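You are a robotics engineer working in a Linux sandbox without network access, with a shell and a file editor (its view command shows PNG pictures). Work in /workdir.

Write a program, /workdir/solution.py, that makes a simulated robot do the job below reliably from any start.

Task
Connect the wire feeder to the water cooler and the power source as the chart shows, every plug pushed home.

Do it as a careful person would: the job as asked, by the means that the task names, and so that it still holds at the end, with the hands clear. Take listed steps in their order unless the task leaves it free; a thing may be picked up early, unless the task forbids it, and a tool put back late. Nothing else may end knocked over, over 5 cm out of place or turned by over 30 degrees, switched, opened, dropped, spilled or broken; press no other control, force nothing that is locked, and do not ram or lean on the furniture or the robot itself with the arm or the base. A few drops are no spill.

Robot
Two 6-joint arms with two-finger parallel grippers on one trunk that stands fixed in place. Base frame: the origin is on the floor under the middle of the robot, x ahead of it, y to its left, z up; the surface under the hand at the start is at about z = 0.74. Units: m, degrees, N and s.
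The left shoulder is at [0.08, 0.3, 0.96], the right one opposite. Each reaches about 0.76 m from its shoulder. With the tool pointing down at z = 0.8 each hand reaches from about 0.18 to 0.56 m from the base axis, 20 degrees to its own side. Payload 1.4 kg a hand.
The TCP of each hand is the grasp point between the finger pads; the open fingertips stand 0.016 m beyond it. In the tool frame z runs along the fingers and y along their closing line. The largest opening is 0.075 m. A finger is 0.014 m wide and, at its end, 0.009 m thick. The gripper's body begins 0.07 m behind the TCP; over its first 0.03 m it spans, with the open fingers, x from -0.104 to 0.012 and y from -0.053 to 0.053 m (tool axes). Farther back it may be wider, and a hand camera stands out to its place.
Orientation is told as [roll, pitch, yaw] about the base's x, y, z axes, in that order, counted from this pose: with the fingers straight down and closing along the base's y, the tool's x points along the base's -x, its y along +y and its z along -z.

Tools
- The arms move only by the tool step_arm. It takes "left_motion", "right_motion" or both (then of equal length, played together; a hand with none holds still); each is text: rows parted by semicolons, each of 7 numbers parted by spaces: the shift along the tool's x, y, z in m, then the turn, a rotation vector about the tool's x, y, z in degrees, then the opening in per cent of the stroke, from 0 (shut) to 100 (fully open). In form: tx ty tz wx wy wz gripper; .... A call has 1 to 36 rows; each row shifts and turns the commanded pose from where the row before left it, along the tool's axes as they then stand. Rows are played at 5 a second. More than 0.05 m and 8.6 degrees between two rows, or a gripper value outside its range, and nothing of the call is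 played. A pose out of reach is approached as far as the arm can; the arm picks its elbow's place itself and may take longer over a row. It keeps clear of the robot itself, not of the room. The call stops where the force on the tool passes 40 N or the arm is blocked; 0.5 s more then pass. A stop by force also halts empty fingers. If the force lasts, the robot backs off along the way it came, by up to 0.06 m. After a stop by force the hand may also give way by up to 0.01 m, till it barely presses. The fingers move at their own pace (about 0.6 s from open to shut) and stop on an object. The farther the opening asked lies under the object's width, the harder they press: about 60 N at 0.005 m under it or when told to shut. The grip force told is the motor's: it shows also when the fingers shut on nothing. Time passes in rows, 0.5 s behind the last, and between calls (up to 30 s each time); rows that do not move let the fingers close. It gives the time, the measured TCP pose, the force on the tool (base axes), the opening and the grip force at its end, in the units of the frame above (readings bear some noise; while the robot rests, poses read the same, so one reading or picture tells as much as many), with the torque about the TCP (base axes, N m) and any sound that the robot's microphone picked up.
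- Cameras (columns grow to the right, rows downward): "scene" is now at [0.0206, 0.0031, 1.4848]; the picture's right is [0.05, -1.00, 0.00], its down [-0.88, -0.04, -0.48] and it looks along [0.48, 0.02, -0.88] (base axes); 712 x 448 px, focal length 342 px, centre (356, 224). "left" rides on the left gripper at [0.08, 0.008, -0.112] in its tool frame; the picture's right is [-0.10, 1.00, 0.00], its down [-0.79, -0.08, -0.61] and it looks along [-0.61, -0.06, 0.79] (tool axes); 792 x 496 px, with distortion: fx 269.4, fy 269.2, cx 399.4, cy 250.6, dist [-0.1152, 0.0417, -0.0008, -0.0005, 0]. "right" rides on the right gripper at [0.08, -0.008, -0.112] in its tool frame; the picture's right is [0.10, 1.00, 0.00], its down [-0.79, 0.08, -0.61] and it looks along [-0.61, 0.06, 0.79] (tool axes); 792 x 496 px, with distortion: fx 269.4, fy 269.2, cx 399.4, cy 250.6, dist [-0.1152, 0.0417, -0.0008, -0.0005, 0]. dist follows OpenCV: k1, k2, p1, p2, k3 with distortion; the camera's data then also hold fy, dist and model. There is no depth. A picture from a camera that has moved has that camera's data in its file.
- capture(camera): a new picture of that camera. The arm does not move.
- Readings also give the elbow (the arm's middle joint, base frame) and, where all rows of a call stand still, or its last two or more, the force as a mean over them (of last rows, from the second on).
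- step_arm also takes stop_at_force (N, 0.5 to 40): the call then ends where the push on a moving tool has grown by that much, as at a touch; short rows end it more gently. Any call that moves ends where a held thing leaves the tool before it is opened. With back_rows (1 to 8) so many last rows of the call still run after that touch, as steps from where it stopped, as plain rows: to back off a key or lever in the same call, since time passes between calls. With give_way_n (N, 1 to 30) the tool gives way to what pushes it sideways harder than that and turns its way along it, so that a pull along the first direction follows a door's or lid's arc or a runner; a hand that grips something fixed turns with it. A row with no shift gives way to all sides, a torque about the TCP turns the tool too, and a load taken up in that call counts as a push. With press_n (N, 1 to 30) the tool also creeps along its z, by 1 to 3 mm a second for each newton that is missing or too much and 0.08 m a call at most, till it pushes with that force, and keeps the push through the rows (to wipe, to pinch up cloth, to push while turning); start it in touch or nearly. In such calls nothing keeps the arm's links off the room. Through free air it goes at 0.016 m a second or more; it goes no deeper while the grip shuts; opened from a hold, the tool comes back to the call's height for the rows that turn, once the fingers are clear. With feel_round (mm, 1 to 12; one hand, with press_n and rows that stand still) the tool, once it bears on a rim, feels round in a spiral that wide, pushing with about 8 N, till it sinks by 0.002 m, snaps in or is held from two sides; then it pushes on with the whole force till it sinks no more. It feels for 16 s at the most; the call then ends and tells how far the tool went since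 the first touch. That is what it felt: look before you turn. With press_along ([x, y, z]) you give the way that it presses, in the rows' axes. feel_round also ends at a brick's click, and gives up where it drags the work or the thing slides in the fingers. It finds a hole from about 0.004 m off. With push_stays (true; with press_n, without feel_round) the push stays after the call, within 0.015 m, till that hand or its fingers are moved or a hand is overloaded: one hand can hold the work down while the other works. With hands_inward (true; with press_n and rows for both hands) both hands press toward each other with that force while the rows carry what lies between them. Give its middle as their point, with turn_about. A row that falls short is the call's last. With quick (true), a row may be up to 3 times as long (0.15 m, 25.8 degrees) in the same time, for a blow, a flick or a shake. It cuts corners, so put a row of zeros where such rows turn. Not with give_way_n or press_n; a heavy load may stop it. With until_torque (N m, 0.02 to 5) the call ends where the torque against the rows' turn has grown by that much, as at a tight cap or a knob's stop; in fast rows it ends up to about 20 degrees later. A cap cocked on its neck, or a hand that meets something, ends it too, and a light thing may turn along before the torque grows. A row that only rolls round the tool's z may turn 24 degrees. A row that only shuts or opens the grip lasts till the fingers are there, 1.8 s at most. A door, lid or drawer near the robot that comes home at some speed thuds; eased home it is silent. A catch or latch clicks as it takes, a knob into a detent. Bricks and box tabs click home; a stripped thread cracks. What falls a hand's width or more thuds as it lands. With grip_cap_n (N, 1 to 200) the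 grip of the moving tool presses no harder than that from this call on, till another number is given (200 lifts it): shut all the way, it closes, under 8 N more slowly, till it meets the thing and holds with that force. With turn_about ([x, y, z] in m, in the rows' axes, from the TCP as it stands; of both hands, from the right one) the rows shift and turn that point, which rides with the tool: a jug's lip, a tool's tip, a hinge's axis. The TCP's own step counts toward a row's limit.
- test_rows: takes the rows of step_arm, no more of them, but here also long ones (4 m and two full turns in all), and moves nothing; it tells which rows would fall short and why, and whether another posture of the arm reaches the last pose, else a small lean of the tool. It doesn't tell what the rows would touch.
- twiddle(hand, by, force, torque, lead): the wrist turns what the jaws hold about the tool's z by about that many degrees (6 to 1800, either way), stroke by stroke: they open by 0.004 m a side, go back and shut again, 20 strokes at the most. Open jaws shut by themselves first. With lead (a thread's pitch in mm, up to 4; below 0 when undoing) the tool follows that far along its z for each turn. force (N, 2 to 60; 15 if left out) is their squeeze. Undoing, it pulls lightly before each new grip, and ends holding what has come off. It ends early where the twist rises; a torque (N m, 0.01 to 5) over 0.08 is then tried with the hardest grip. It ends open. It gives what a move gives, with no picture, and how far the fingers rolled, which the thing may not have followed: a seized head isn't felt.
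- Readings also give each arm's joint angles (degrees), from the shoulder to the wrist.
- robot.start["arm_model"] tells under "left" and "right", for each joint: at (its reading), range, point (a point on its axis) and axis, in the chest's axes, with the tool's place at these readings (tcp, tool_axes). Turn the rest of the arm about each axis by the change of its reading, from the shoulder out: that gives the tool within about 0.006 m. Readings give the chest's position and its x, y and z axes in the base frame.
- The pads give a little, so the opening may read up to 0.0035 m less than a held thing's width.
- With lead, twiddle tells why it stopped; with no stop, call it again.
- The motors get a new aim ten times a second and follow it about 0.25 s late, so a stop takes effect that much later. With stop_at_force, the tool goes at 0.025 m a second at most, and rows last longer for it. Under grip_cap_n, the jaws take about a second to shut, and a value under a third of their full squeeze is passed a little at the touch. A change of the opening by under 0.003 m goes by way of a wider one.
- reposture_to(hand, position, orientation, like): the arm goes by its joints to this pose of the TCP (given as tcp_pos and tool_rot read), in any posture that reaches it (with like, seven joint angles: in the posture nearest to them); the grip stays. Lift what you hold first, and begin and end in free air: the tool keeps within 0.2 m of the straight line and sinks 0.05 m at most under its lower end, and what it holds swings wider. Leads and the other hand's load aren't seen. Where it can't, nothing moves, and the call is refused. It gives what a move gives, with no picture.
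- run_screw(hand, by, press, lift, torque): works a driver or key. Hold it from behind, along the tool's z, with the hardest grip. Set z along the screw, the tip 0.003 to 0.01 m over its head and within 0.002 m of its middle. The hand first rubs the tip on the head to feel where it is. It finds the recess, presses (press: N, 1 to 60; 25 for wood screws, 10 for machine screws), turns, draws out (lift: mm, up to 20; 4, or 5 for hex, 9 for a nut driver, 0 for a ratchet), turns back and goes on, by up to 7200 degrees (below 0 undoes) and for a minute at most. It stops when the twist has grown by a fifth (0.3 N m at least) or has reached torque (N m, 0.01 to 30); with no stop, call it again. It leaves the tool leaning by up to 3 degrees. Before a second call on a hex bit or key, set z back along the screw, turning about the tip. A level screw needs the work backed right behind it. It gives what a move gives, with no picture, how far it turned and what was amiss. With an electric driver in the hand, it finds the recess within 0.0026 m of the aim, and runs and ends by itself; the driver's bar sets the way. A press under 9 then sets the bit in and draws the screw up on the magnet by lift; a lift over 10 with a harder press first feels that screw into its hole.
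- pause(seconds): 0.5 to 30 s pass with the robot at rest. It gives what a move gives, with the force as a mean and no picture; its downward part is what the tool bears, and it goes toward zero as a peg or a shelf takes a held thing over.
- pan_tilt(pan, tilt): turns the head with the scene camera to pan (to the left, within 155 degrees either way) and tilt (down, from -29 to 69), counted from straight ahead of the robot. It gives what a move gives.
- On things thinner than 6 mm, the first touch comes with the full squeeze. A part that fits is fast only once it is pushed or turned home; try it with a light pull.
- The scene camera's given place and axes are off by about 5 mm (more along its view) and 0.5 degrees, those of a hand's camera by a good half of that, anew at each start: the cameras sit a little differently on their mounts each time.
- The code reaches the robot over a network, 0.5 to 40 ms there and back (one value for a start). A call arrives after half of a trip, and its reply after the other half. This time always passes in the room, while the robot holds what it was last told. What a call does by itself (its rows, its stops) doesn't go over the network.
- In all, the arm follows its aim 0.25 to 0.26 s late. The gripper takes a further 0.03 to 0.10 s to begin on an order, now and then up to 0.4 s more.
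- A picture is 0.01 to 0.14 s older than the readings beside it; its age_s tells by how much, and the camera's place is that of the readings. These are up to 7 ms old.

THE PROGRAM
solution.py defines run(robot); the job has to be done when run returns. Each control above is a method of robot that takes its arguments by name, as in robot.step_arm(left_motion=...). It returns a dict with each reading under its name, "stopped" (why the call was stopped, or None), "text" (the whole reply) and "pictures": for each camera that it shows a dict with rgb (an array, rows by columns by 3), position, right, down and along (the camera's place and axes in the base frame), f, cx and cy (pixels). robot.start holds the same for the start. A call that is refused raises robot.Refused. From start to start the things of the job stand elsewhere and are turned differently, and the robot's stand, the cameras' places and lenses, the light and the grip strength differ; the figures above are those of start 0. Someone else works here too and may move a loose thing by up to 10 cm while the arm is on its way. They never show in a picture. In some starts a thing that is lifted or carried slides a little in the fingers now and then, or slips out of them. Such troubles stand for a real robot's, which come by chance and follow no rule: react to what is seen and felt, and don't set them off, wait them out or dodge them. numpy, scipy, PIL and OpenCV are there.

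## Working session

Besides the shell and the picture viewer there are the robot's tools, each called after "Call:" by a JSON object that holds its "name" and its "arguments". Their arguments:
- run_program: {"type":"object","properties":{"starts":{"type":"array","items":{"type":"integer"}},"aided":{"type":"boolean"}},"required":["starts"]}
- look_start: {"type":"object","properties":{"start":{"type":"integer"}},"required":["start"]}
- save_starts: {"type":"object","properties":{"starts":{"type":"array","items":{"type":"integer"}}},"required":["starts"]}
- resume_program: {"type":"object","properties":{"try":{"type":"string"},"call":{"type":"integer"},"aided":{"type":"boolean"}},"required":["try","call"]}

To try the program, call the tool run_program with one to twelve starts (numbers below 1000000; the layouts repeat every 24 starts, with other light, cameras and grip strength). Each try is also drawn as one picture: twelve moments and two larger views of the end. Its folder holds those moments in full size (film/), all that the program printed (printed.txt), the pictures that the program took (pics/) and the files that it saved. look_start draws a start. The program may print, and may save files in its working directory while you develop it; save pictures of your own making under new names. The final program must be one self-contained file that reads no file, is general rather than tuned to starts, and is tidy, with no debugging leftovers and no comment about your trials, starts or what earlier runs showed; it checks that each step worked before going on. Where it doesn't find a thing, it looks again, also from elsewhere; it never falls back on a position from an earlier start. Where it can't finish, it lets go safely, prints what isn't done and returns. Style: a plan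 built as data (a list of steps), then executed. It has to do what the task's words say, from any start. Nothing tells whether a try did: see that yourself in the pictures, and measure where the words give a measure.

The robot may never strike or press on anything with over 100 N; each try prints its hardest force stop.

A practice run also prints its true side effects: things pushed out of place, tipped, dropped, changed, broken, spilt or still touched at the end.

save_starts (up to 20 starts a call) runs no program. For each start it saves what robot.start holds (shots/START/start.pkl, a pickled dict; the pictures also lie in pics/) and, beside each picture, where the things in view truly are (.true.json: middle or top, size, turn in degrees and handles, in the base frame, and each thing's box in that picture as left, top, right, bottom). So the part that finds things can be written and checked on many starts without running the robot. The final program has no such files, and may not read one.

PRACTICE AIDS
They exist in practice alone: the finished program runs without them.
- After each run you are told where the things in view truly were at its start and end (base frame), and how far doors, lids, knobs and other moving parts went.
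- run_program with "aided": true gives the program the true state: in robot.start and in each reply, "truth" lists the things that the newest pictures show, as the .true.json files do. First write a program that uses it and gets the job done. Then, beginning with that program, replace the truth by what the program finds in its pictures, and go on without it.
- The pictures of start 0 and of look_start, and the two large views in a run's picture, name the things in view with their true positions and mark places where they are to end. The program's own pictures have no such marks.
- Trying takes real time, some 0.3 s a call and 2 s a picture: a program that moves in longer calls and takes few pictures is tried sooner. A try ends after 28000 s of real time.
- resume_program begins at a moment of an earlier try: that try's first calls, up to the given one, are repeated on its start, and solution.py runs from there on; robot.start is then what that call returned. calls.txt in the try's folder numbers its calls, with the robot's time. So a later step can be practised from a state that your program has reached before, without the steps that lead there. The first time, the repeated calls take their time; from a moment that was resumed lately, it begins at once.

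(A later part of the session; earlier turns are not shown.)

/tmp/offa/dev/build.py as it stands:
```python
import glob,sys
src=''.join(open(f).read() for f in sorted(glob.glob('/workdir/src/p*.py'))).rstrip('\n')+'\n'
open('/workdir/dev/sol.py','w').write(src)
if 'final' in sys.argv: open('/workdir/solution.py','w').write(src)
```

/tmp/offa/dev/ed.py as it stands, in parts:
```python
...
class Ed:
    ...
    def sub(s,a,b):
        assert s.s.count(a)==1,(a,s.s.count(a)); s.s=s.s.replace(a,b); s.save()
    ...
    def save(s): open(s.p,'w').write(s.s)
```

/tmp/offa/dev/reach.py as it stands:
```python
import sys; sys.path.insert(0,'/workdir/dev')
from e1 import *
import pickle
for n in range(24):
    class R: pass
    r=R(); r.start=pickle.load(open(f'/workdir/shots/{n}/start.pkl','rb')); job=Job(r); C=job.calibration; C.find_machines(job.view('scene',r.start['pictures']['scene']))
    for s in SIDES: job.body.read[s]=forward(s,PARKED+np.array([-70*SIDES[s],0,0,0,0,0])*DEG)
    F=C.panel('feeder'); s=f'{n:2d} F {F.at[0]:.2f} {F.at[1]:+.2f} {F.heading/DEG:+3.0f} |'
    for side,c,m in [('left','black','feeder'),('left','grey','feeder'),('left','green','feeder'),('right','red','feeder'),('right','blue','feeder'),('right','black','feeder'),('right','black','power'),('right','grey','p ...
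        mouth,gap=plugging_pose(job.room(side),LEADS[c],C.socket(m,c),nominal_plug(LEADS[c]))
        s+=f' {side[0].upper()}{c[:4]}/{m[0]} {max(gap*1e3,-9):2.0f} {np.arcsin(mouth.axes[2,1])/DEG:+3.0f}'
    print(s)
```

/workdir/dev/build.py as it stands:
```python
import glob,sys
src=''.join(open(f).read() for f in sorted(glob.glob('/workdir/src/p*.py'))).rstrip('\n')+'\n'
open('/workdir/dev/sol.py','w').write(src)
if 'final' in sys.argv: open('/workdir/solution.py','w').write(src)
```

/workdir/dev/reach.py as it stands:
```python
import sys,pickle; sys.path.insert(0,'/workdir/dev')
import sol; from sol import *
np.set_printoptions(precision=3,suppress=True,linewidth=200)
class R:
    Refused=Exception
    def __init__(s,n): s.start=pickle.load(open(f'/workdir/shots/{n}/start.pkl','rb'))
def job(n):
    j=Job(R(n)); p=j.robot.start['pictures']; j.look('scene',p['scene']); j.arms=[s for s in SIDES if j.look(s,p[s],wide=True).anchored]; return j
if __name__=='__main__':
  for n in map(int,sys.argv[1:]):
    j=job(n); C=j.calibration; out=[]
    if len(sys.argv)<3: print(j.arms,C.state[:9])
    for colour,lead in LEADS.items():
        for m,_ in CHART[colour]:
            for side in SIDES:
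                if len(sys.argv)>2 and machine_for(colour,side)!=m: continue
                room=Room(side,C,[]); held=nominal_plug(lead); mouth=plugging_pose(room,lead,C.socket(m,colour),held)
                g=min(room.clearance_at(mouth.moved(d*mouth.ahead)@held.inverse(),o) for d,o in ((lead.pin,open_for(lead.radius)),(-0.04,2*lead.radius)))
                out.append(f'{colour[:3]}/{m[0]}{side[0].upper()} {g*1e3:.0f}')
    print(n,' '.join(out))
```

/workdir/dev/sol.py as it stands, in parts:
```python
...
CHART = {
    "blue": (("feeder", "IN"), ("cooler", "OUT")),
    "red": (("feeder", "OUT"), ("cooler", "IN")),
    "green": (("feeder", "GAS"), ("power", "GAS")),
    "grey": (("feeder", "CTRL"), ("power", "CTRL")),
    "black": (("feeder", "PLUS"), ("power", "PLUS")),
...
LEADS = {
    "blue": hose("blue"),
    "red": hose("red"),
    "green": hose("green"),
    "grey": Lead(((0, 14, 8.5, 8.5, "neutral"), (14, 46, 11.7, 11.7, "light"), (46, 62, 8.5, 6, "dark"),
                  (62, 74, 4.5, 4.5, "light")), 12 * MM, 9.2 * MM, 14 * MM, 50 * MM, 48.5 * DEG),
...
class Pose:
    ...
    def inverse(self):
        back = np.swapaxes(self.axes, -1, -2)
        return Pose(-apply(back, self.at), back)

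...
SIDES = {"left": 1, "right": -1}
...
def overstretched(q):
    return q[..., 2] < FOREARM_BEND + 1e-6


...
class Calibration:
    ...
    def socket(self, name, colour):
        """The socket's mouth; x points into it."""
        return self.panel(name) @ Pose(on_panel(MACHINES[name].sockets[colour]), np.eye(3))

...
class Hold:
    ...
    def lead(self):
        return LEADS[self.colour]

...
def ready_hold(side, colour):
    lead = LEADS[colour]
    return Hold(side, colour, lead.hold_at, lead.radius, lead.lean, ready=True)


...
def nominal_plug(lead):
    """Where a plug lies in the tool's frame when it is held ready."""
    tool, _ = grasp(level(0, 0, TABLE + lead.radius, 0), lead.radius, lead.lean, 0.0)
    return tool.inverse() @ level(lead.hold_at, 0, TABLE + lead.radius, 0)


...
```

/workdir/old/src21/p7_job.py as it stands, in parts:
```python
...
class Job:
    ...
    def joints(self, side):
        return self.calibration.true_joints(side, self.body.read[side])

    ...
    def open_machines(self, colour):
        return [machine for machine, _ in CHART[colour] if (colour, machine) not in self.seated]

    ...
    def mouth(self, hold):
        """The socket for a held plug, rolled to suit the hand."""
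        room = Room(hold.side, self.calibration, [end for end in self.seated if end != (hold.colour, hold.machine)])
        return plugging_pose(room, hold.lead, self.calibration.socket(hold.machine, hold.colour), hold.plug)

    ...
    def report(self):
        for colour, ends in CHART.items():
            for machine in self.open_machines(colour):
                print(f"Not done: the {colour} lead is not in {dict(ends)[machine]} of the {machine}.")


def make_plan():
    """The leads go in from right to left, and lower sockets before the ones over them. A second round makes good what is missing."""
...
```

```bash
cd /workdir; cp -r src old/src22; python3 - <<'E'
import sys; sys.path.insert(0,'dev')
from ed import Ed
e=Ed('p7')
e.sub('''    def worth(self, hold):''','''    def in_reach(self, colour):
        """Whether each arm is long enough for its socket of this lead."""
        plug = nominal_plug(LEADS[colour])
        tools = {side: self.mouth(replace(ready_hold(side, colour), plug=plug)) @ plug.inverse() for side in SIDES}
        return not any(overstretched(self.calibration.joints(side, tool)) for side, tool in tools.items())

    def worth(self, hold):''')
e.sub('''            for machine in self.open_machines(colour):
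                print(f"Not done: the {colour} lead is not in {dict(ends)[machine]} of the {machine}.")
''','''            for machine in self.open_machines(colour):
                print(f"Not done: the {colour} lead is not in {dict(ends)[machine]} of the {machine}.")
            if not self.in_reach(colour):
                print(f"The {colour} lead takes both hands, and one of them cannot reach its socket.")
''')
e.sub('''    for action, *details in make_plan():
        getattr(job, action)(*details)''','''    for action, *colours in make_plan():
        if all(map(job.in_reach, colours)):
            getattr(job, action)(*colours)''')
E
cat dev/ed.py; diff old/src22/p7_job.py src/p7_job.py; python3 dev/build.py; cat > dev/reach3.py <<'E'
import sys,time; sys.path.insert(0,'/workdir/dev')
from reach import *
for n in (0,12,23):
    j=job(n); t=time.process_time(); r=[j.in_reach(c) for c in LEADS]; print(n,r,time.process_time()-t)
    j.seated=[(c,m) for c in CHART for m,_ in CHART[c]]; print([j.in_reach(c) for c in LEADS]); j.seated=j.seated[:8]; j.report()
E
python3 dev/reach3.py
```

```text
import glob
class Ed:
    def __init__(s,p): s.p=p if '/' in p else glob.glob(f'/workdir/src/{p}_*.py')[0]; s.s=open(s.p).read()
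    def sub(s,a,b):
        assert s.s.count(a)==1,(a,s.s.count(a)); s.s=s.s.replace(a,b); s.save()
    def cut(s,a,b,new):
        i=s.s.index(a); j=s.s.index(b,i) if b else len(s.s); s.s=s.s[:i]+new+s.s[j:]; s.save()
    def save(s): open(s.p,'w').write(s.s)
265a266,271
>     def in_reach(self, colour):
>         """Whether each arm is long enough for its socket of this lead."""
>         plug = nominal_plug(LEADS[colour])
>         tools = {side: self.mouth(replace(ready_hold(side, colour), plug=plug)) @ plug.inverse() for side in SIDES}
>         return not any(overstretched(self.calibration.joints(side, tool)) for side, tool in tools.items())
> 
633a640,641
>             if not self.in_reach(colour):
>                 print(f"The {colour} lead takes both hands, and one of them cannot reach its socket.")
656,657c664,666
<     for action, *details in make_plan():
<         getattr(job, action)(*details)
---
>     for action, *colours in make_plan():
>         if all(map(job.in_reach, colours)):
>             getattr(job, action)(*colours)
0 [True, True, True, True, True] 0.28167839299999997
[True, True, True, True, True]
Not done: the black lead is not in PLUS of the feeder.
Not done: the black lead is not in PLUS of the power.
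12 [False, False, False, False, False] 0.2809887050000004
[False, False, False, False, False]
The blue lead takes both hands, and one of them cannot reach its socket.
The red lead takes both hands, and one of them cannot reach its socket.
The green lead takes both hands, and one of them cannot reach its socket.
The grey lead takes both hands, and one of them cannot reach its socket.
Not done: the black lead is not in PLUS of the feeder.
Not done: the black lead is not in PLUS of the power.
The black lead takes both hands, and one of them cannot reach its socket.
23 [True, True, True, True, True] 0.24114471200000054
[True, True, True, True, True]
Not done: the black lead is not in PLUS of the feeder.
Not done: the black lead is not in PLUS of the power.
```

```bash
cd /workdir; python3 dev/build.py final; cp solution.py old/final_b.py; md5sum solution.py; python3 -c "import ast;ast.parse(open('solution.py').read())"; awk 'length>140' solution.py | wc -l
```

```text
0bf69691313700075bcae1db2aa54a4c  solution.py
0
```

Call:
{"name": "run_program", "arguments": {"starts": [132,133,134,135,136,137,138,139,140,141,142,143], "aided": false}}

```text
start 132: the program ran to its end; ended at 28 s after 9 calls; force stops 0; side effects: none; picture: runs/046_start132/film.png
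truly, at the start (base frame, m): blue hose middle [0.272, 0.421, 0.747]; blue plug middle [0.063, 0.555, 0.749], turned 56.0 degrees; blue plug middle [0.479, 0.287, 0.759], turned -133.0 degrees; red hose middle [0.363, 0.307, 0.746]; red plug middle [0.155, 0.442, 0.749], turned 60.0 degrees; red plug middle [0.56, 0.156, 0.749], turned -128.0 degrees; green hose middle [0.558, 0.185, 0.746]; green plug middle [0.399, 0.376, 0.749], turned -140.0 degrees; green plug middle [0.722, -0.002, 0.749], turned 42.0 degrees; grey lead middle [0.372, 0.103, 0.746]; grey plug middle [0.21, 0.295, 0.752], turned -141.0 degrees; grey plug middle [0.547, -0.076, 0.752], turned 45.0 degrees; black lead middle [0.275, 0.185, 0.751]; black plug middle [0.49, 0.037, 0.753], turned -124.0 degrees; water cooler middle [0.356, 0.615, 0.861], turned -44.0 degrees; wire feeder middle [0.538, 0.443, 0.861], turned -45.0 degrees
truly, at the end (base frame, m): blue hose middle [0.272, 0.421, 0.747]; blue plug middle [0.479, 0.287, 0.759], turned -133.0 degrees; red hose middle [0.363, 0.307, 0.746]; red plug middle [0.155, 0.442, 0.749], turned 60.0 degrees; red plug middle [0.56, 0.156, 0.749], turned -128.0 degrees; green hose middle [0.558, 0.185, 0.746]; green plug middle [0.399, 0.376, 0.749], turned -140.0 degrees; green plug middle [0.722, -0.002, 0.749], turned 42.0 degrees; grey lead middle [0.372, 0.103, 0.746]; grey plug middle [0.21, 0.295, 0.752], turned -141.0 degrees; grey plug middle [0.547, -0.076, 0.752], turned 45.0 degrees; black lead middle [0.275, 0.185, 0.751]; black plug middle [0.49, 0.037, 0.753], turned -124.0 degrees; wire feeder middle [0.538, 0.443, 0.861], turned -45.0 degrees
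Not done: the blue lead is not in IN of the feeder.
Not done: the blue lead is not in OUT of the cooler.
The blue lead takes both hands, and one of them cannot reach its socket.
Not done: the red lead is not in OUT of the feeder.
Not done: the red lead is not in IN of the cooler.
The red lead takes both hands, and one of them cannot reach its socket.
Not done: the green lead is not in GAS of the feeder.
Not done: the green lead is not in GAS of the power.
The green lead takes both hands, and one of them cannot reach its socket.
Not done: the grey lead is not in CTRL of the feeder.
Not done: the grey lead is not in CTRL of the power.
The grey lead takes both hands, and one of them cannot reach its socket.
Not done: the black lead is not in PLUS of the feeder.
Not done: the black lead is not in PLUS of the power.
The black lead takes both hands, and one of them cannot reach its socket.

start 133: the program ran to its end; ended at 1149 s after 642 calls; force stops 0; side effects: none; picture: runs/046_start133/film.png
truly, at the start (base frame, m): blue hose middle [0.466, 0.187, 0.746]; blue plug middle [0.467, 0.435, 0.749], turned 173.0 degrees; blue plug middle [0.466, -0.061, 0.749], turned 178.0 degrees; red hose middle [0.375, 0.107, 0.746]; red plug middle [0.383, 0.355, 0.749], turned 173.0 degrees; red plug middle [0.367, -0.141, 0.749], turned 177.0 degrees; green hose middle [0.408, -0.086, 0.746]; green plug middle [0.433, 0.161, 0.749], turned 169.0 degrees; green plug middle [0.382, -0.333, 0.749], turned 173.0 degrees; grey lead middle [0.328, -0.08, 0.746]; grey plug middle [0.324, 0.171, 0.752], turned -179.0 degrees; grey plug middle [0.334, -0.331, 0.752], turned 1.0 degrees; black lead middle [0.286, 0.056, 0.748]; black plug middle [0.294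, 0.317, 0.753], turned -2.0 degrees; black plug middle [0.277, -0.205, 0.753], turned 178.0 degrees; water cooler middle [0.646, 0.283, 0.861], turned -88.0 degrees
truly, at the end (base frame, m): blue hose middle [0.394, 0.222, 0.784]; blue plug middle [0.509, 0.318, 0.794], turned 92.0 degrees; blue plug middle [0.531, 0.14, 0.795], turned -91.0 degrees; red hose middle [0.392, 0.155, 0.816]; red plug middle [0.513, 0.238, 0.794], turned 91.0 degrees; red plug middle [0.527, 0.085, 0.855], turned -88.0 degrees; green hose middle [0.385, -0.068, 0.787]; green plug middle [0.524, 0.03, 0.794], turned 87.0 degrees; green plug middle [0.493, -0.187, 0.795], turned -95.0 degrees; grey lead middle [0.373, -0.126, 0.846]; grey plug middle [0.515, -0.024, 0.854], turned 88.0 degrees; grey plug middle [0.48, -0.248, 0.857], turned -100.0 degrees; black lead middle [0.36, -0.174, 0.781]; black plug middle [0.51, -0.079, 0.794], turned 82.0 degrees; black plug middle [0.474, -0.31, 0.794], turned -96.0 degrees
Setback: the plug has slid in the fingers
Setback: the plug keeps swinging
Setback: the plug does not hang where it should

start 134: the program ran to its end; ended at 1051 s after 594 calls; force stops 0; side effects: none; picture: runs/046_start134/film.png
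truly, at the start (base frame, m): blue hose middle [0.391, 0.07, 0.746]; blue plug middle [0.4, 0.317, 0.749], turned 176.0 degrees; blue plug middle [0.382, -0.178, 0.749], turned 174.0 degrees; red hose middle [0.297, 0.123, 0.746]; red plug middle [0.285, 0.37, 0.749], turned 177.0 degrees; red plug middle [0.308, -0.125, 0.749], turned -179.0 degrees; green hose middle [0.403, -0.177, 0.746]; green plug middle [0.413, 0.071, 0.749], turned 176.0 degrees; green plug middle [0.392, -0.426, 0.749], turned 173.0 degrees; grey lead middle [0.229, -0.076, 0.746]; grey plug middle [0.244, 0.174, 0.752], turned 177.0 degrees; grey plug middle [0.217, -0.327, 0.752], turned -3.0 degrees; black lead middle [0.276, 0.021, 0.748]; black plug middle [0.255, 0.282, 0.753], turned 4.0 degrees; black plug middle [0.296, -0.239, 0.753], turned -175.0 degrees; water cooler middle [0.568, 0.288, 0.861], turned -90.0 degrees
truly, at the end (base frame, m): blue hose middle [0.308, 0.227, 0.781]; blue plug middle [0.434, 0.328, 0.794], turned 90.0 degrees; blue plug middle [0.433, 0.137, 0.795], turned -88.0 degrees; red hose middle [0.308, 0.158, 0.815]; red plug middle [0.434, 0.248, 0.794], turned 91.0 degrees; red plug middle [0.434, 0.082, 0.855], turned -86.0 degrees; green hose middle [0.314, -0.089, 0.789]; green plug middle [0.436, 0.028, 0.795], turned -89.0 degrees; green plug middle [0.439, -0.19, 0.795], turned 91.0 degrees; grey lead middle [0.282, -0.223, 0.832]; grey plug middle [0.33, -0.063, 0.755], turned 78.0 degrees; grey plug middle [0.436, -0.253, 0.856], turned -86.0 degrees; black lead middle [0.303, -0.2, 0.776]; black plug middle [0.432, -0.083, 0.794], turned 92.0 degrees; black plug middle [0.437, -0.314, 0.794], turned 94.0 degrees; water cooler middle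 [0.568, 0.288, 0.861], turned -90.0 degrees
Setback: the right arm fell short
Setback: the plug keeps swinging

start 135: the program ran to its end; ended at 1159 s after 609 calls; force stops 1, the hardest at 50 N; side effects: none; picture: runs/046_start135/film.png
truly, at the start (base frame, m): blue hose middle [0.45, 0.167, 0.749]; blue plug middle [0.385, 0.406, 0.749], turned 13.0 degrees; blue plug middle [0.519, -0.071, 0.75], turned -149.0 degrees; red hose middle [0.468, -0.105, 0.746]; red plug middle [0.502, 0.14, 0.749], turned 169.0 degrees; red plug middle [0.454, -0.353, 0.749], turned -1.0 degrees; green hose middle [0.44, -0.189, 0.746]; green plug middle [0.445, 0.059, 0.749], turned 177.0 degrees; green plug middle [0.436, -0.438, 0.749], turned 173.0 degrees; grey lead middle [0.364, -0.108, 0.746]; grey plug middle [0.335, 0.141, 0.752], turned -173.0 degrees; grey plug middle [0.397, -0.357, 0.752], turned 7.0 degrees; black lead middle [0.291, -0.192, 0.748]; black plug middle [0.284, 0.069, 0.753], turned 1.0 degrees; black plug middle [0.297, -0.453, 0.753], turned -178.0 degrees; power source middle [0.668, -0.339, 0.871], turned -87.0 degrees
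truly, at the end (base frame, m): blue hose middle [0.407, 0.142, 0.784]; blue plug middle [0.544, 0.234, 0.795], turned -92.0 degrees; blue plug middle [0.521, 0.043, 0.794], turned 88.0 degrees; red hose middle [0.405, 0.073, 0.811]; red plug middle [0.542, 0.154, 0.794], turned 87.0 degrees; red plug middle [0.519, -0.012, 0.855], turned -87.0 degrees; green hose middle [0.39, -0.175, 0.788]; green plug middle [0.52, -0.067, 0.794], turned 90.0 degrees; green plug middle [0.507, -0.284, 0.795], turned -86.0 degrees; grey lead middle [0.386, -0.237, 0.841]; grey plug middle [0.514, -0.122, 0.855], turned 89.0 degrees; grey plug middle [0.505, -0.347, 0.855], turned 99.0 degrees; black lead middle [0.378, -0.308, 0.782]; black plug middle [0.51, -0.178, 0.794], turned 91.0 degrees; black plug middle [0.506, -0.408, 0.795], turned 91.0 degrees
Setback: a move was stopped in row 4 (right hand): the force on the tool passed its limit at 50 N (the readings are from after the stop); the commanded pose is now the measured one
Setback: the cable lies on the hand that holds it
Setback: the cable lies on the hand that holds it
Setback: the hanging plug is out of reach
Setback: the cable lies on the hand that holds it

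start 136: the program ran to its end; ended at 1254 s after 669 calls; force stops 0; side effects: none; picture: runs/046_start136/film.png
truly, at the start (base frame, m): blue hose middle [0.48, -0.013, 0.746]; blue plug middle [0.501, 0.235, 0.749], turned 171.0 degrees; blue plug middle [0.459, -0.26, 0.749], turned 173.0 degrees; red hose middle [0.352, 0.158, 0.75]; red plug middle [0.347, 0.405, 0.749], turned 178.0 degrees; red plug middle [0.384, -0.087, 0.75], turned 8.0 degrees; green hose middle [0.433, -0.166, 0.746]; green plug middle [0.418, 0.082, 0.749], turned 176.0 degrees; green plug middle [0.448, -0.414, 0.749], turned -178.0 degrees; grey lead middle [0.35, -0.185, 0.746]; grey plug middle [0.376, 0.064, 0.752], turned 165.0 degrees; grey plug middle [0.349, -0.436, 0.752], turned 1.0 degrees; black lead middle [0.262, -0.037, 0.748]; black plug middle [0.272, 0.224, 0.753], turned -6.0 degrees; black plug middle [0.281, -0.297, 0.753], turned -173.0 degrees; water cooler middle [0.664, 0.189, 0.861], turned -90.0 degrees
truly, at the end (base frame, m): blue hose middle [0.397, 0.146, 0.78]; blue plug middle [0.513, 0.044, 0.795], turned 91.0 degrees; blue plug middle [0.53, 0.23, 0.795], turned -92.0 degrees; red hose middle [0.396, 0.063, 0.811]; red plug middle [0.53, 0.15, 0.794], turned 89.0 degrees; red plug middle [0.515, -0.012, 0.855], turned -24.0 degrees; green hose middle [0.399, -0.173, 0.79]; green plug middle [0.517, -0.066, 0.794], turned -102.0 degrees; green plug middle [0.533, -0.269, 0.795], turned -91.0 degrees; grey lead middle [0.393, -0.229, 0.841]; grey plug middle [0.514, -0.121, 0.855], turned -91.0 degrees; grey plug middle [0.524, -0.33, 0.855], turned 87.0 degrees; black lead middle [0.383, -0.284, 0.778]; black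 plug middle [0.513, -0.177, 0.794], turned 91.0 degrees; black plug middle [0.521, -0.392, 0.794], turned 92.0 degrees
Setback: the plug does not hang where it should
Setback: the plug has slid in the fingers
The blue lead has slipped, and the left hand gives it up.
Setback: the cable lies on the hand that holds it
Setback: the cable lies on the hand that holds it

start 137: the program ran to its end; ended at 1022 s after 569 calls; force stops 0; side effects: none; picture: runs/046_start137/film.png
truly, at the start (base frame, m): blue hose middle [0.446, 0.213, 0.746]; blue plug middle [0.471, 0.46, 0.749], turned -6.0 degrees; blue plug middle [0.426, -0.034, 0.749], turned 177.0 degrees; red hose middle [0.353, 0.148, 0.746]; red plug middle [0.39, 0.394, 0.749], turned 167.0 degrees; red plug middle [0.316, -0.097, 0.749], turned 170.0 degrees; green hose middle [0.42, -0.098, 0.746]; green plug middle [0.383, 0.147, 0.749], turned 8.0 degrees; green plug middle [0.461, -0.343, 0.749], turned -171.0 degrees; grey lead middle [0.29, -0.11, 0.746]; grey plug middle [0.288, 0.141, 0.752], turned -179.0 degrees; grey plug middle [0.296, -0.361, 0.752], turned 1.0 degrees; black lead middle [0.235, -0.077, 0.748]; black plug middle [0.227, 0.184, 0.753], turned 1.0 degrees; black plug middle [0.243, -0.338, 0.753], turned -178.0 degrees; power source middle [0.67, -0.333, 0.871], turned -105.0 degrees
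truly, at the end (base frame, m): blue hose middle [0.344, 0.176, 0.786]; blue plug middle [0.466, 0.267, 0.794], turned 92.0 degrees; blue plug middle [0.477, 0.093, 0.795], turned 92.0 degrees; red hose middle [0.345, 0.108, 0.815]; red plug middle [0.47, 0.188, 0.794], turned 92.0 degrees; red plug middle [0.475, 0.039, 0.855], turned -92.0 degrees; green hose middle [0.381, -0.123, 0.793]; green plug middle [0.473, -0.016, 0.794], turned 86.0 degrees; green plug middle [0.534, -0.232, 0.795], turned 76.0 degrees; grey lead middle [0.363, -0.176, 0.847]; grey plug middle [0.465, -0.071, 0.854], turned 87.0 degrees; grey plug middle [0.512, -0.29, 0.854], turned -93.0 degrees; black lead middle [0.342, -0.23, 0.79]; black plug middle [0.46, -0.126, 0.794], turned 86.0 degrees; black plug middle [0.494, -0.35, 0.795], turned 76.0 degrees; water cooler middle [0.602, 0.235, 0.861], turned -87.0 degrees
Setback: the plug keeps swinging

start 138: the program ran to its end; ended at 1014 s after 572 calls; force stops 0; side effects: none; picture: runs/046_start138/film.png
truly, at the start (base frame, m): blue hose middle [0.464, 0.143, 0.746]; blue plug middle [0.525, 0.383, 0.749], turned 162.0 degrees; blue plug middle [0.407, -0.098, 0.749], turned -14.0 degrees; red hose middle [0.356, -0.016, 0.746]; red plug middle [0.355, 0.232, 0.749], turned 176.0 degrees; red plug middle [0.357, -0.264, 0.749], turned 179.0 degrees; green hose middle [0.385, -0.148, 0.746]; green plug middle [0.371, 0.1, 0.749], turned 179.0 degrees; green plug middle [0.4, -0.396, 0.749], turned -178.0 degrees; grey lead middle [0.295, -0.125, 0.746]; grey plug middle [0.271, 0.125, 0.752], turned -174.0 degrees; grey plug middle [0.321, -0.374, 0.752], turned 6.0 degrees; black lead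 middle [0.242, -0.037, 0.748]; black plug middle [0.247, 0.224, 0.753], turned -1.0 degrees; black plug middle [0.237, -0.298, 0.753], turned 179.0 degrees; water cooler middle [0.61, 0.2, 0.861], turned -90.0 degrees
truly, at the end (base frame, m): blue hose middle [0.352, 0.139, 0.78]; blue plug middle [0.475, 0.24, 0.794], turned 92.0 degrees; blue plug middle [0.476, 0.045, 0.795], turned -89.0 degrees; red hose middle [0.349, 0.071, 0.815]; red plug middle [0.475, 0.16, 0.794], turned 90.0 degrees; red plug middle [0.476, -0.01, 0.855], turned -89.0 degrees; green hose middle [0.35, -0.175, 0.792]; green plug middle [0.476, -0.065, 0.794], turned 91.0 degrees; green plug middle [0.472, -0.292, 0.795], turned -94.0 degrees; grey lead middle [0.342, -0.234, 0.844]; grey plug middle [0.47, -0.12, 0.854], turned 90.0 degrees; grey plug middle [0.462, -0.353, 0.856], turned -112.0 degrees; black lead middle [0.33, -0.289, 0.782]; black plug middle [0.469, -0.175, 0.794], turned 91.0 degrees; black plug middle [0.456, -0.414, 0.794], turned 87.0 degrees; power source middle [0.624, -0.365, 0.871], turned -94.0 degrees
Setback: the plug does not hang still

start 139: the program ran to its end; ended at 963 s after 549 calls; force stops 0; side effects: none; picture: runs/046_start139/film.png
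truly, at the start (base frame, m): blue hose middle [0.488, 0.329, 0.746]; blue plug middle [0.538, 0.572, 0.749], turned -12.0 degrees; blue plug middle [0.439, 0.086, 0.749], turned 168.0 degrees; red hose middle [0.342, 0.164, 0.746]; red plug middle [0.329, 0.412, 0.749], turned -180.0 degrees; red plug middle [0.356, -0.083, 0.749], turned -179.0 degrees; green hose middle [0.379, -0.049, 0.746]; green plug middle [0.357, 0.199, 0.749], turned -176.0 degrees; green plug middle [0.4, -0.296, 0.749], turned -179.0 degrees; grey lead middle [0.306, 0.008, 0.746]; grey plug middle [0.284, 0.258, 0.752], turned -174.0 degrees; grey plug middle [0.332, -0.241, 0.752], turned 6.0 degrees; black lead middle [0.246, 0.097, 0.748]; black plug middle [0.261, 0.358, 0.753], turned -4.0 degrees; black plug middle [0.23, -0.164, 0.753], turned 177.0 degrees; power source middle [0.656, -0.194, 0.871], turned -91.0 degrees
truly, at the end (base frame, m): blue hose middle [0.359, 0.279, 0.785]; blue plug middle [0.466, 0.382, 0.794], turned 91.0 degrees; blue plug middle [0.501, 0.199, 0.795], turned -86.0 degrees; red hose middle [0.359, 0.211, 0.82]; red plug middle [0.468, 0.302, 0.794], turned 91.0 degrees; red plug middle [0.502, 0.144, 0.855], turned -88.0 degrees; green hose middle [0.378, -0.026, 0.794]; green plug middle [0.504, 0.089, 0.795], turned -88.0 degrees; green plug middle [0.501, -0.13, 0.795], turned 89.0 degrees; grey lead middle [0.371, -0.079, 0.841]; grey plug middle [0.5, 0.034, 0.854], turned 92.0 degrees; grey plug middle [0.493, -0.191, 0.855], turned -89.0 degrees; black lead middle [0.361, -0.136, 0.783]; black plug middle [0.499, -0.021, 0.794], turned 92.0 degrees; black plug middle [0.491, -0.253, 0.794], turned 86.0 degrees; water cooler middle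 [0.602, 0.343, 0.861], turned -90.0 degrees

start 140: the program ran to its end; ended at 976 s after 547 calls; force stops 0; side effects: none; picture: runs/046_start140/film.png
truly, at the start (base frame, m): blue hose middle [0.481, 0.151, 0.746]; blue plug middle [0.501, 0.398, 0.749], turned 175.0 degrees; blue plug middle [0.462, -0.097, 0.749], turned -4.0 degrees; red hose middle [0.35, 0.004, 0.746]; red plug middle [0.346, 0.252, 0.749], turned 178.0 degrees; red plug middle [0.353, -0.244, 0.749], turned 179.0 degrees; green hose middle [0.394, -0.159, 0.746]; green plug middle [0.378, 0.089, 0.749], turned -178.0 degrees; green plug middle [0.411, -0.407, 0.749], turned 180.0 degrees; grey lead middle [0.296, -0.103, 0.746]; grey plug middle [0.279, 0.147, 0.752], turned -176.0 degrees; grey plug middle [0.317, -0.353, 0.752], turned 4.0 degrees; black lead middle [0.234, -0.071, 0.748]; black plug middle [0.232, 0.19, 0.753], turned 0.0 degrees; black plug middle [0.235, -0.332, 0.753], turned -179.0 degrees; water cooler middle [0.607, 0.186, 0.861], turned -88.0 degrees
truly, at the end (base frame, m): blue hose middle [0.348, 0.127, 0.781]; blue plug middle [0.471, 0.222, 0.794], turned 92.0 degrees; blue plug middle [0.476, 0.044, 0.795], turned -88.0 degrees; red hose middle [0.348, 0.059, 0.816]; red plug middle [0.475, 0.142, 0.795], turned 92.0 degrees; red plug middle [0.476, -0.01, 0.855], turned -89.0 degrees; green hose middle [0.36, -0.165, 0.791]; green plug middle [0.476, -0.065, 0.794], turned 89.0 degrees; green plug middle [0.494, -0.272, 0.795], turned -103.0 degrees; grey lead middle [0.346, -0.218, 0.84]; grey plug middle [0.471, -0.12, 0.854], turned 89.0 degrees; grey plug middle [0.476, -0.331, 0.854], turned 64.0 degrees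; black lead middle [0.329, -0.272, 0.783]; black plug middle [0.469, -0.175, 0.794], turned 88.0 degrees; black plug middle [0.461, -0.392, 0.795], turned 79.0 degrees; power source middle [0.635, -0.365, 0.871], turned -102.0 degrees

start 141: the program ran to its end; ended at 1016 s after 562 calls; force stops 0; side effects: none; picture: runs/046_start141/film.png
truly, at the start (base frame, m): blue hose middle [0.474, 0.052, 0.746]; blue plug middle [0.446, 0.298, 0.749], turned -175.0 degrees; blue plug middle [0.501, -0.195, 0.749], turned 6.0 degrees; red hose middle [0.398, 0.123, 0.746]; red plug middle [0.399, 0.371, 0.749], turned 1.0 degrees; red plug middle [0.4, -0.125, 0.749], turned -178.0 degrees; green hose middle [0.464, -0.22, 0.749]; green plug middle [0.505, 0.023, 0.749], turned 171.0 degrees; green plug middle [0.473, -0.467, 0.749], turned 8.0 degrees; grey lead middle [0.345, -0.191, 0.746]; grey plug middle [0.324, 0.06, 0.752], turned -175.0 degrees; grey plug middle [0.369, -0.441, 0.752], turned 5.0 degrees; black lead middle [0.297, -0.028, 0.748]; black plug middle [0.295, 0.233, 0.753], turned 0.0 degrees; black plug middle [0.299, -0.289, 0.753], turned -179.0 degrees; water cooler middle [0.644, 0.187, 0.861], turned -90.0 degrees
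truly, at the end (base frame, m): blue hose middle [0.391, 0.133, 0.781]; blue plug middle [0.509, 0.227, 0.794], turned 89.0 degrees; blue plug middle [0.524, 0.049, 0.795], turned 77.0 degrees; red hose middle [0.389, 0.067, 0.811]; red plug middle [0.509, 0.147, 0.794], turned -90.0 degrees; red plug middle [0.523, -0.006, 0.855], turned 89.0 degrees; green hose middle [0.405, -0.175, 0.795]; green plug middle [0.522, -0.061, 0.795], turned -91.0 degrees; green plug middle [0.536, -0.275, 0.795], turned 90.0 degrees; grey lead middle [0.399, -0.233, 0.84]; grey plug middle [0.515, -0.116, 0.854], turned 88.0 degrees; grey plug middle [0.532, -0.338, 0.854], turned 85.0 degrees; black lead middle [0.388, -0.289, 0.787]; black plug middle [0.512, -0.171, 0.794], turned 90.0 degrees; black plug middle [0.532, -0.399, 0.794], turned 82.0 degrees
Setback: the plug keeps swinging
Setback: the fingers did not close on it alone

start 142: the program ran to its end; ended at 1353 s after 785 calls; force stops 0; side effects: none; picture: runs/046_start142/film.png
truly, at the start (base frame, m): blue hose middle [0.388, 0.17, 0.747]; blue plug middle [0.354, 0.416, 0.749], turned -170.0 degrees; blue plug middle [0.407, -0.077, 0.749], turned 0.0 degrees; red hose middle [0.309, 0.022, 0.747]; red plug middle [0.3, 0.27, 0.749], turned -175.0 degrees; red plug middle [0.309, -0.226, 0.749], turned -11.0 degrees; green hose middle [0.322, -0.115, 0.748]; green plug middle [0.365, 0.124, 0.75], turned -48.0 degrees; green plug middle [0.345, -0.36, 0.749], turned -169.0 degrees; grey lead middle [0.232, -0.089, 0.748]; grey plug middle [0.345, 0.134, 0.752], turned -32.0 degrees; grey plug middle [0.164, -0.328, 0.752], turned 174.0 degrees; black lead middle [0.301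, 0.11, 0.757]; black plug middle [0.142, 0.317, 0.753], turned 36.0 degrees; black plug middle [0.448, -0.105, 0.755], turned -145.0 degrees; water cooler middle [0.554, 0.294, 0.861], turned -91.0 degrees
truly, at the end (base frame, m): blue hose middle [0.318, 0.238, 0.788]; blue plug middle [0.42, 0.336, 0.794], turned 88.0 degrees; blue plug middle [0.467, 0.155, 0.795], turned -94.0 degrees; red hose middle [0.314, 0.171, 0.823]; red plug middle [0.419, 0.256, 0.794], turned 89.0 degrees; red plug middle [0.462, 0.1, 0.855], turned -94.0 degrees; green hose middle [0.327, -0.059, 0.796]; green plug middle [0.458, 0.045, 0.795], turned 85.0 degrees; green plug middle [0.44, -0.179, 0.794], turned 87.0 degrees; grey lead middle [0.316, -0.115, 0.843]; grey plug middle [0.447, -0.009, 0.855], turned 88.0 degrees; grey plug middle [0.429, -0.24, 0.855], turned 85.0 degrees; black lead middle [0.301, -0.172, 0.78]; black plug middle [0.441, -0.064, 0.794], turned 86.0 degrees; black plug middle [0.423, -0.302, 0.794], turned 87.0 degrees; water cooler middle [0.554, 0.294, 0.861], turned -91.0 degrees
Setback: the plug has slid in the fingers
Setback: the plug has slid in the fingers
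Setback: the plug has slid in the fingers
Setback: the hanging plug is out of reach
Setback: the hanging plug is out of reach

start 143: the program ran to its end; ended at 1067 s after 591 calls; force stops 0; side effects: none; picture: runs/046_start143/film.png
truly, at the start (base frame, m): blue hose middle [0.522, 0.107, 0.746]; blue plug middle [0.564, 0.352, 0.749], turned 170.0 degrees; blue plug middle [0.482, -0.138, 0.749], turned -9.0 degrees; red hose middle [0.396, 0.079, 0.746]; red plug middle [0.425, 0.325, 0.749], turned 168.0 degrees; red plug middle [0.366, -0.168, 0.749], turned 172.0 degrees; green hose middle [0.447, -0.247, 0.746]; green plug middle [0.435, 0.001, 0.749], turned -179.0 degrees; green plug middle [0.459, -0.495, 0.749], turned 179.0 degrees; grey lead middle [0.347, -0.172, 0.746]; grey plug middle [0.344, 0.079, 0.752], turned -179.0 degrees; grey plug middle [0.353, -0.423, 0.752], turned 1.0 degrees; black lead middle [0.309, -0.058, 0.748]; black plug middle [0.318, 0.203, 0.753], turned -2.0 degrees; black plug middle [0.301, -0.319, 0.753], turned 178.0 degrees; water cooler middle [0.66, 0.15, 0.861], turned -90.0 degrees
truly, at the end (base frame, m): blue hose middle [0.407, 0.096, 0.784]; blue plug middle [0.525, 0.19, 0.794], turned 90.0 degrees; blue plug middle [0.541, 0.01, 0.795], turned -91.0 degrees; red hose middle [0.404, 0.028, 0.818]; red plug middle [0.525, 0.11, 0.794], turned 90.0 degrees; red plug middle [0.538, -0.045, 0.855], turned -92.0 degrees; green hose middle [0.415, -0.208, 0.797]; green plug middle [0.535, -0.099, 0.795], turned -94.0 degrees; green plug middle [0.542, -0.325, 0.795], turned 82.0 degrees; grey lead middle [0.402, -0.262, 0.846]; grey plug middle [0.526, -0.154, 0.854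], turned 86.0 degrees; grey plug middle [0.528, -0.386, 0.855], turned -97.0 degrees; black lead middle [0.386, -0.319, 0.786]; black plug middle [0.52, -0.209, 0.794], turned 87.0 degrees; black plug middle [0.518, -0.447, 0.794], turned 65.0 degrees
Setback: the plug keeps swinging
```

```bash
cd /workdir; ls runs/046_start134; cat runs/046_start134/printed.txt; wc -l runs/046_start134/calls.txt; head -5 runs/046_start134/calls.txt | cut -c1-300; ls runs/046_start134/pics | tr '\n' ' '; ls runs/046_start134/film
```

```text
calls.txt
film
film.png
pics
printed.txt
solution.py
Setback: the right arm fell short
Setback: the plug keeps swinging
594 runs/046_start134/calls.txt
1 7.2 s step_arm
2 9.6 s step_arm
3 9.6 s capture
4 13.3 s step_arm
5 13.3 s capture
000_left.json 000_left.png 000_right.json 000_right.png 000_scene.json 000_scene.png 004_scene.json 004_scene.png 006_left.json 006_left.png 010_right.json 010_right.png 013_scene.json 013_scene.png 014_scene.json 014_scene.png 017_right.json 017_right.png 028_left.json 028_left.png 030_left.json 030_left.png 033_left.json 033_left.png 035_left.json 035_left.png 037_left.json 037_left.png 051_right.json 051_right.png 054_right.json 054_right.png 056_right.json 056_right.png 059_right.json 059_right.png 061_right.json 061_right.png 064_right.json 064_right.png 066_right.json 066_right.png 069_right.json 069_right.png 071_right.json 071_right.png 073_right.json 073_right.png 076_right.json 076_right.png 078_right.json 078_right.png 088_left.json 088_left.png 090_left.json 090_left.png 119_right.json 119_right.png 121_right.json 121_right.png 156_scene.json 156_scene.png 157_scene.json 157_scene.png 159_right.json 159_right.png 169_left.json 169_left.png 171_left.json 171_left.png 173_left.json 173_left.png 175_left.json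 175_left.png 178_left.json 178_left.png 190_right.json 190_right.png 192_right.json 192_right.png 194_right.json 194_right.png 196_right.json 196_right.png 199_right.json 199_right.png 201_right.json 201_right.png 203_right.json 203_right.png 205_right.json 205_right.png 207_right.json 207_right.png 215_left.json 215_left.png 217_left.json 217_left.png 241_right.json 241_right.png 243_right.json 243_right.png 266_scene.json 266_scene.png 267_scene.json 267_scene.png 269_left.json 269_left.png 278_right.json 278_right.png 280_right.json 280_right.png 282_right.json 282_right.png 284_right.json 284_right.png 286_right.json 286_right.png 289_right.json 289_right.png 291_right.json 291_right.png 293_right.json 293_right.png 305_left.json 305_left.png 307_left.json 307_left.png 309_left.json 309_left.png 311_left.json 311_left.png 313_left.json 313_left.png 315_left.json 315_left.png 317_left.json 317_left.png 325_left.json 325_left.png 327_left.json 327_left.png 353_right.json 353_right.png 355_right.json 355_right.png 382_scene.json 382_scene.png 384_left.json 384_left.png 389_scene.json 389_scene.png 396_scene.json 396_scene.png 398_left.json 398_left.png 408_right.json 408_right.png 410_right.json 410_right.png 412_right.json 412_right.png 414_right.json 414_right.png 416_right.json 416_right.png 418_right.json 418_right.png 430_left.json 430_left.png 432_left.json 432_left.png 434_left.json 434_left.png 436_left.json 436_left.png 438_left.json 438_left.png 440_left.json 440_left.png 442_left.json 442_left.png 444_left.json 444_left.png 446_left.json 446_left.png 448_left.json 448_left.png 450_left.json 450_left.png 459_right.json 459_right.png 461_right.json 461_right.png 488_left.json 488_left.png 490_left.json 490_left.png 516_scene.json 516_scene.png 518_left.json 518_left.png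 526_right.json 526_right.png 528_right.json 528_right.png 531_right.json 531_right.png 533_right.json 533_right.png 535_right.json 535_right.png 546_left.json 546_left.png 548_left.json 548_left.png 550_left.json 550_left.png 552_left.json 552_left.png 554_left.json 554_left.png 556_left.json 556_left.png 559_left.json 559_left.png 561_left.json 561_left.png 563_left.json 563_left.png 565_left.json 565_left.png 567_left.json 567_left.png 569_left.json 569_left.png 575_left.json 575_left.png 578_left.json 578_left.png 580_left.json 580_left.png 582_left.json 582_left.png 584_left.json 584_left.png 592_right.json 592_right.png 594_right.json 594_right.png 619_left.json 619_left.png 621_left.json 621_left.png 00_0s.png
01_32s.png
02_92s.png
03_136s.png
04_192s.png
05_298s.png
06_408s.png
07_594s.png
08_658s.png
09_770s.png
10_909s.png
11_1051s.png
```

View /workdir/runs/046_start134/film.png

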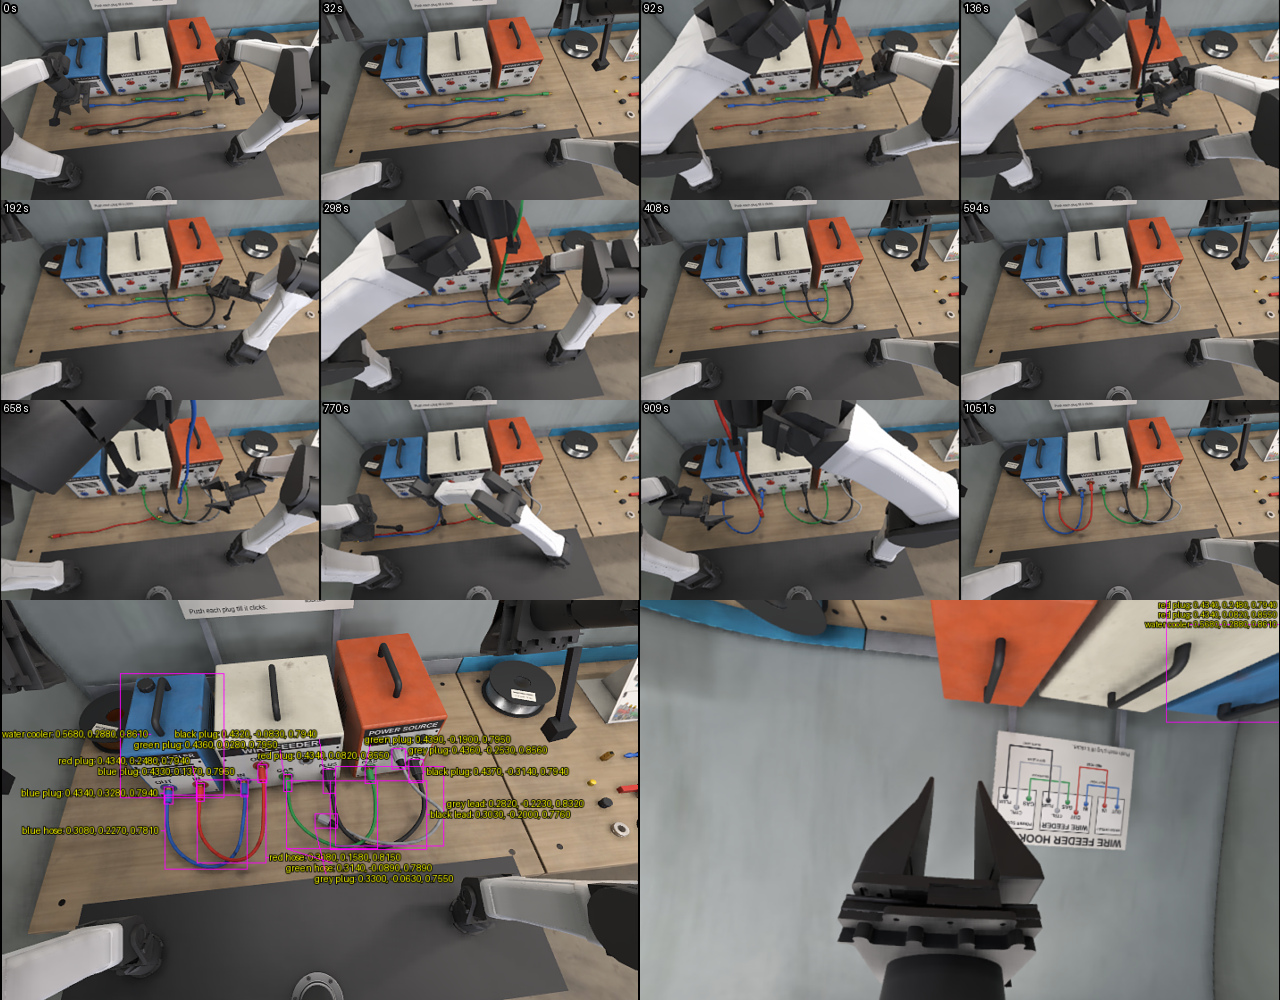

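```bash
cd /workdir; python3 - <<'E'
from PIL import Image,ImageDraw
R='runs/046_start134/'
fs=['pics/382_scene.png','pics/389_scene.png','pics/396_scene.png','film/08_658s.png','film/09_770s.png','pics/516_scene.png']
W=Image.new('RGB',(1500,900))
for i,f in enumerate(fs):
    im=Image.open(R+f).convert('RGB'); w,h=im.size
    c=im.crop((int(.36*w),int(.28*h),int(.76*w),int(.72*h))).resize((500,int(500*.44*h/(.4*w))),Image.LANCZOS)
    ImageDraw.Draw(c).text((3,3),f,fill=(255,255,0)); W.paste(c,(500*(i%3),450*(i//3)))
W.save('dev/g.png')
E
sed -n 305,400p runs/046_start134/calls.txt | tr '\n' ';'
```

```text
305 544.7 s step_arm;306 545.6 s step_arm;307 546.7 s step_arm;308 548.7 s step_arm;309 549.8 s step_arm;310 550.7 s step_arm;311 553.7 s step_arm;312 557.1 s step_arm;313 558.6 s step_arm;314 558.6 s capture;315 562.1 s step_arm;316 562.1 s capture;317 564.0 s step_arm;318 564.9 s step_arm;319 565.8 s step_arm;320 568.1 s step_arm;321 569.1 s step_arm;322 570.0 s step_arm;323 570.9 s step_arm;324 571.9 s step_arm;325 572.8 s step_arm;326 573.7 s step_arm;327 574.6 s step_arm;328 576.0 s step_arm;329 578.9 s step_arm;330 580.2 s step_arm;331 581.6 s step_arm;332 582.9 s step_arm;333 583.6 s step_arm;334 584.4 s step_arm;335 585.1 s step_arm;336 585.8 s step_arm;337 587.1 s step_arm;338 589.3 s step_arm;339 590.4 s step_arm;340 591.3 s step_arm;341 593.7 s step_arm;342 593.8 s capture;343 602.7 s step_arm;344 602.7 s capture;345 605.0 s step_arm;346 607.2 s step_arm;347 608.3 s step_arm;348 609.4 s step_arm;349 609.5 s capture;350 613.0 s step_arm;351 614.1 s step_arm;352 616.3 s step_arm;353 617.4 s step_arm;354 618.5 s step_arm;355 622.1 s step_arm;356 622.2 s capture;357 630.2 s step_arm;358 630.2 s capture;359 632.6 s step_arm;360 634.8 s step_arm;361 635.9 s step_arm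;362 637.1 s step_arm;363 648.0 s step_arm;364 649.5 s step_arm;365 652.7 s step_arm;366 658.2 s step_arm;367 658.2 s capture;368 661.7 s pause;369 661.7 s capture;370 665.1 s pause;371 665.1 s capture;372 667.9 s step_arm;373 667.9 s capture;374 669.9 s step_arm;375 669.9 s capture;376 671.7 s step_arm;377 671.7 s capture;378 675.8 s step_arm;379 676.7 s step_arm;380 677.6 s step_arm;381 678.9 s step_arm;382 680.7 s step_arm;383 684.9 s step_arm;384 691.2 s step_arm;385 692.5 s step_arm;386 693.6 s step_arm;387 695.0 s step_arm;388 695.0 s capture;389 698.5 s pause;390 698.5 s capture;391 701.9 s pause;392 701.9 s capture;393 705.1 s pause;394 705.1 s capture;395 708.4 s pause;396 708.4 s capture;397 711.7 s pause;398 711.7 s capture;399 715.1 s pause;400 715.1 s capture;
```

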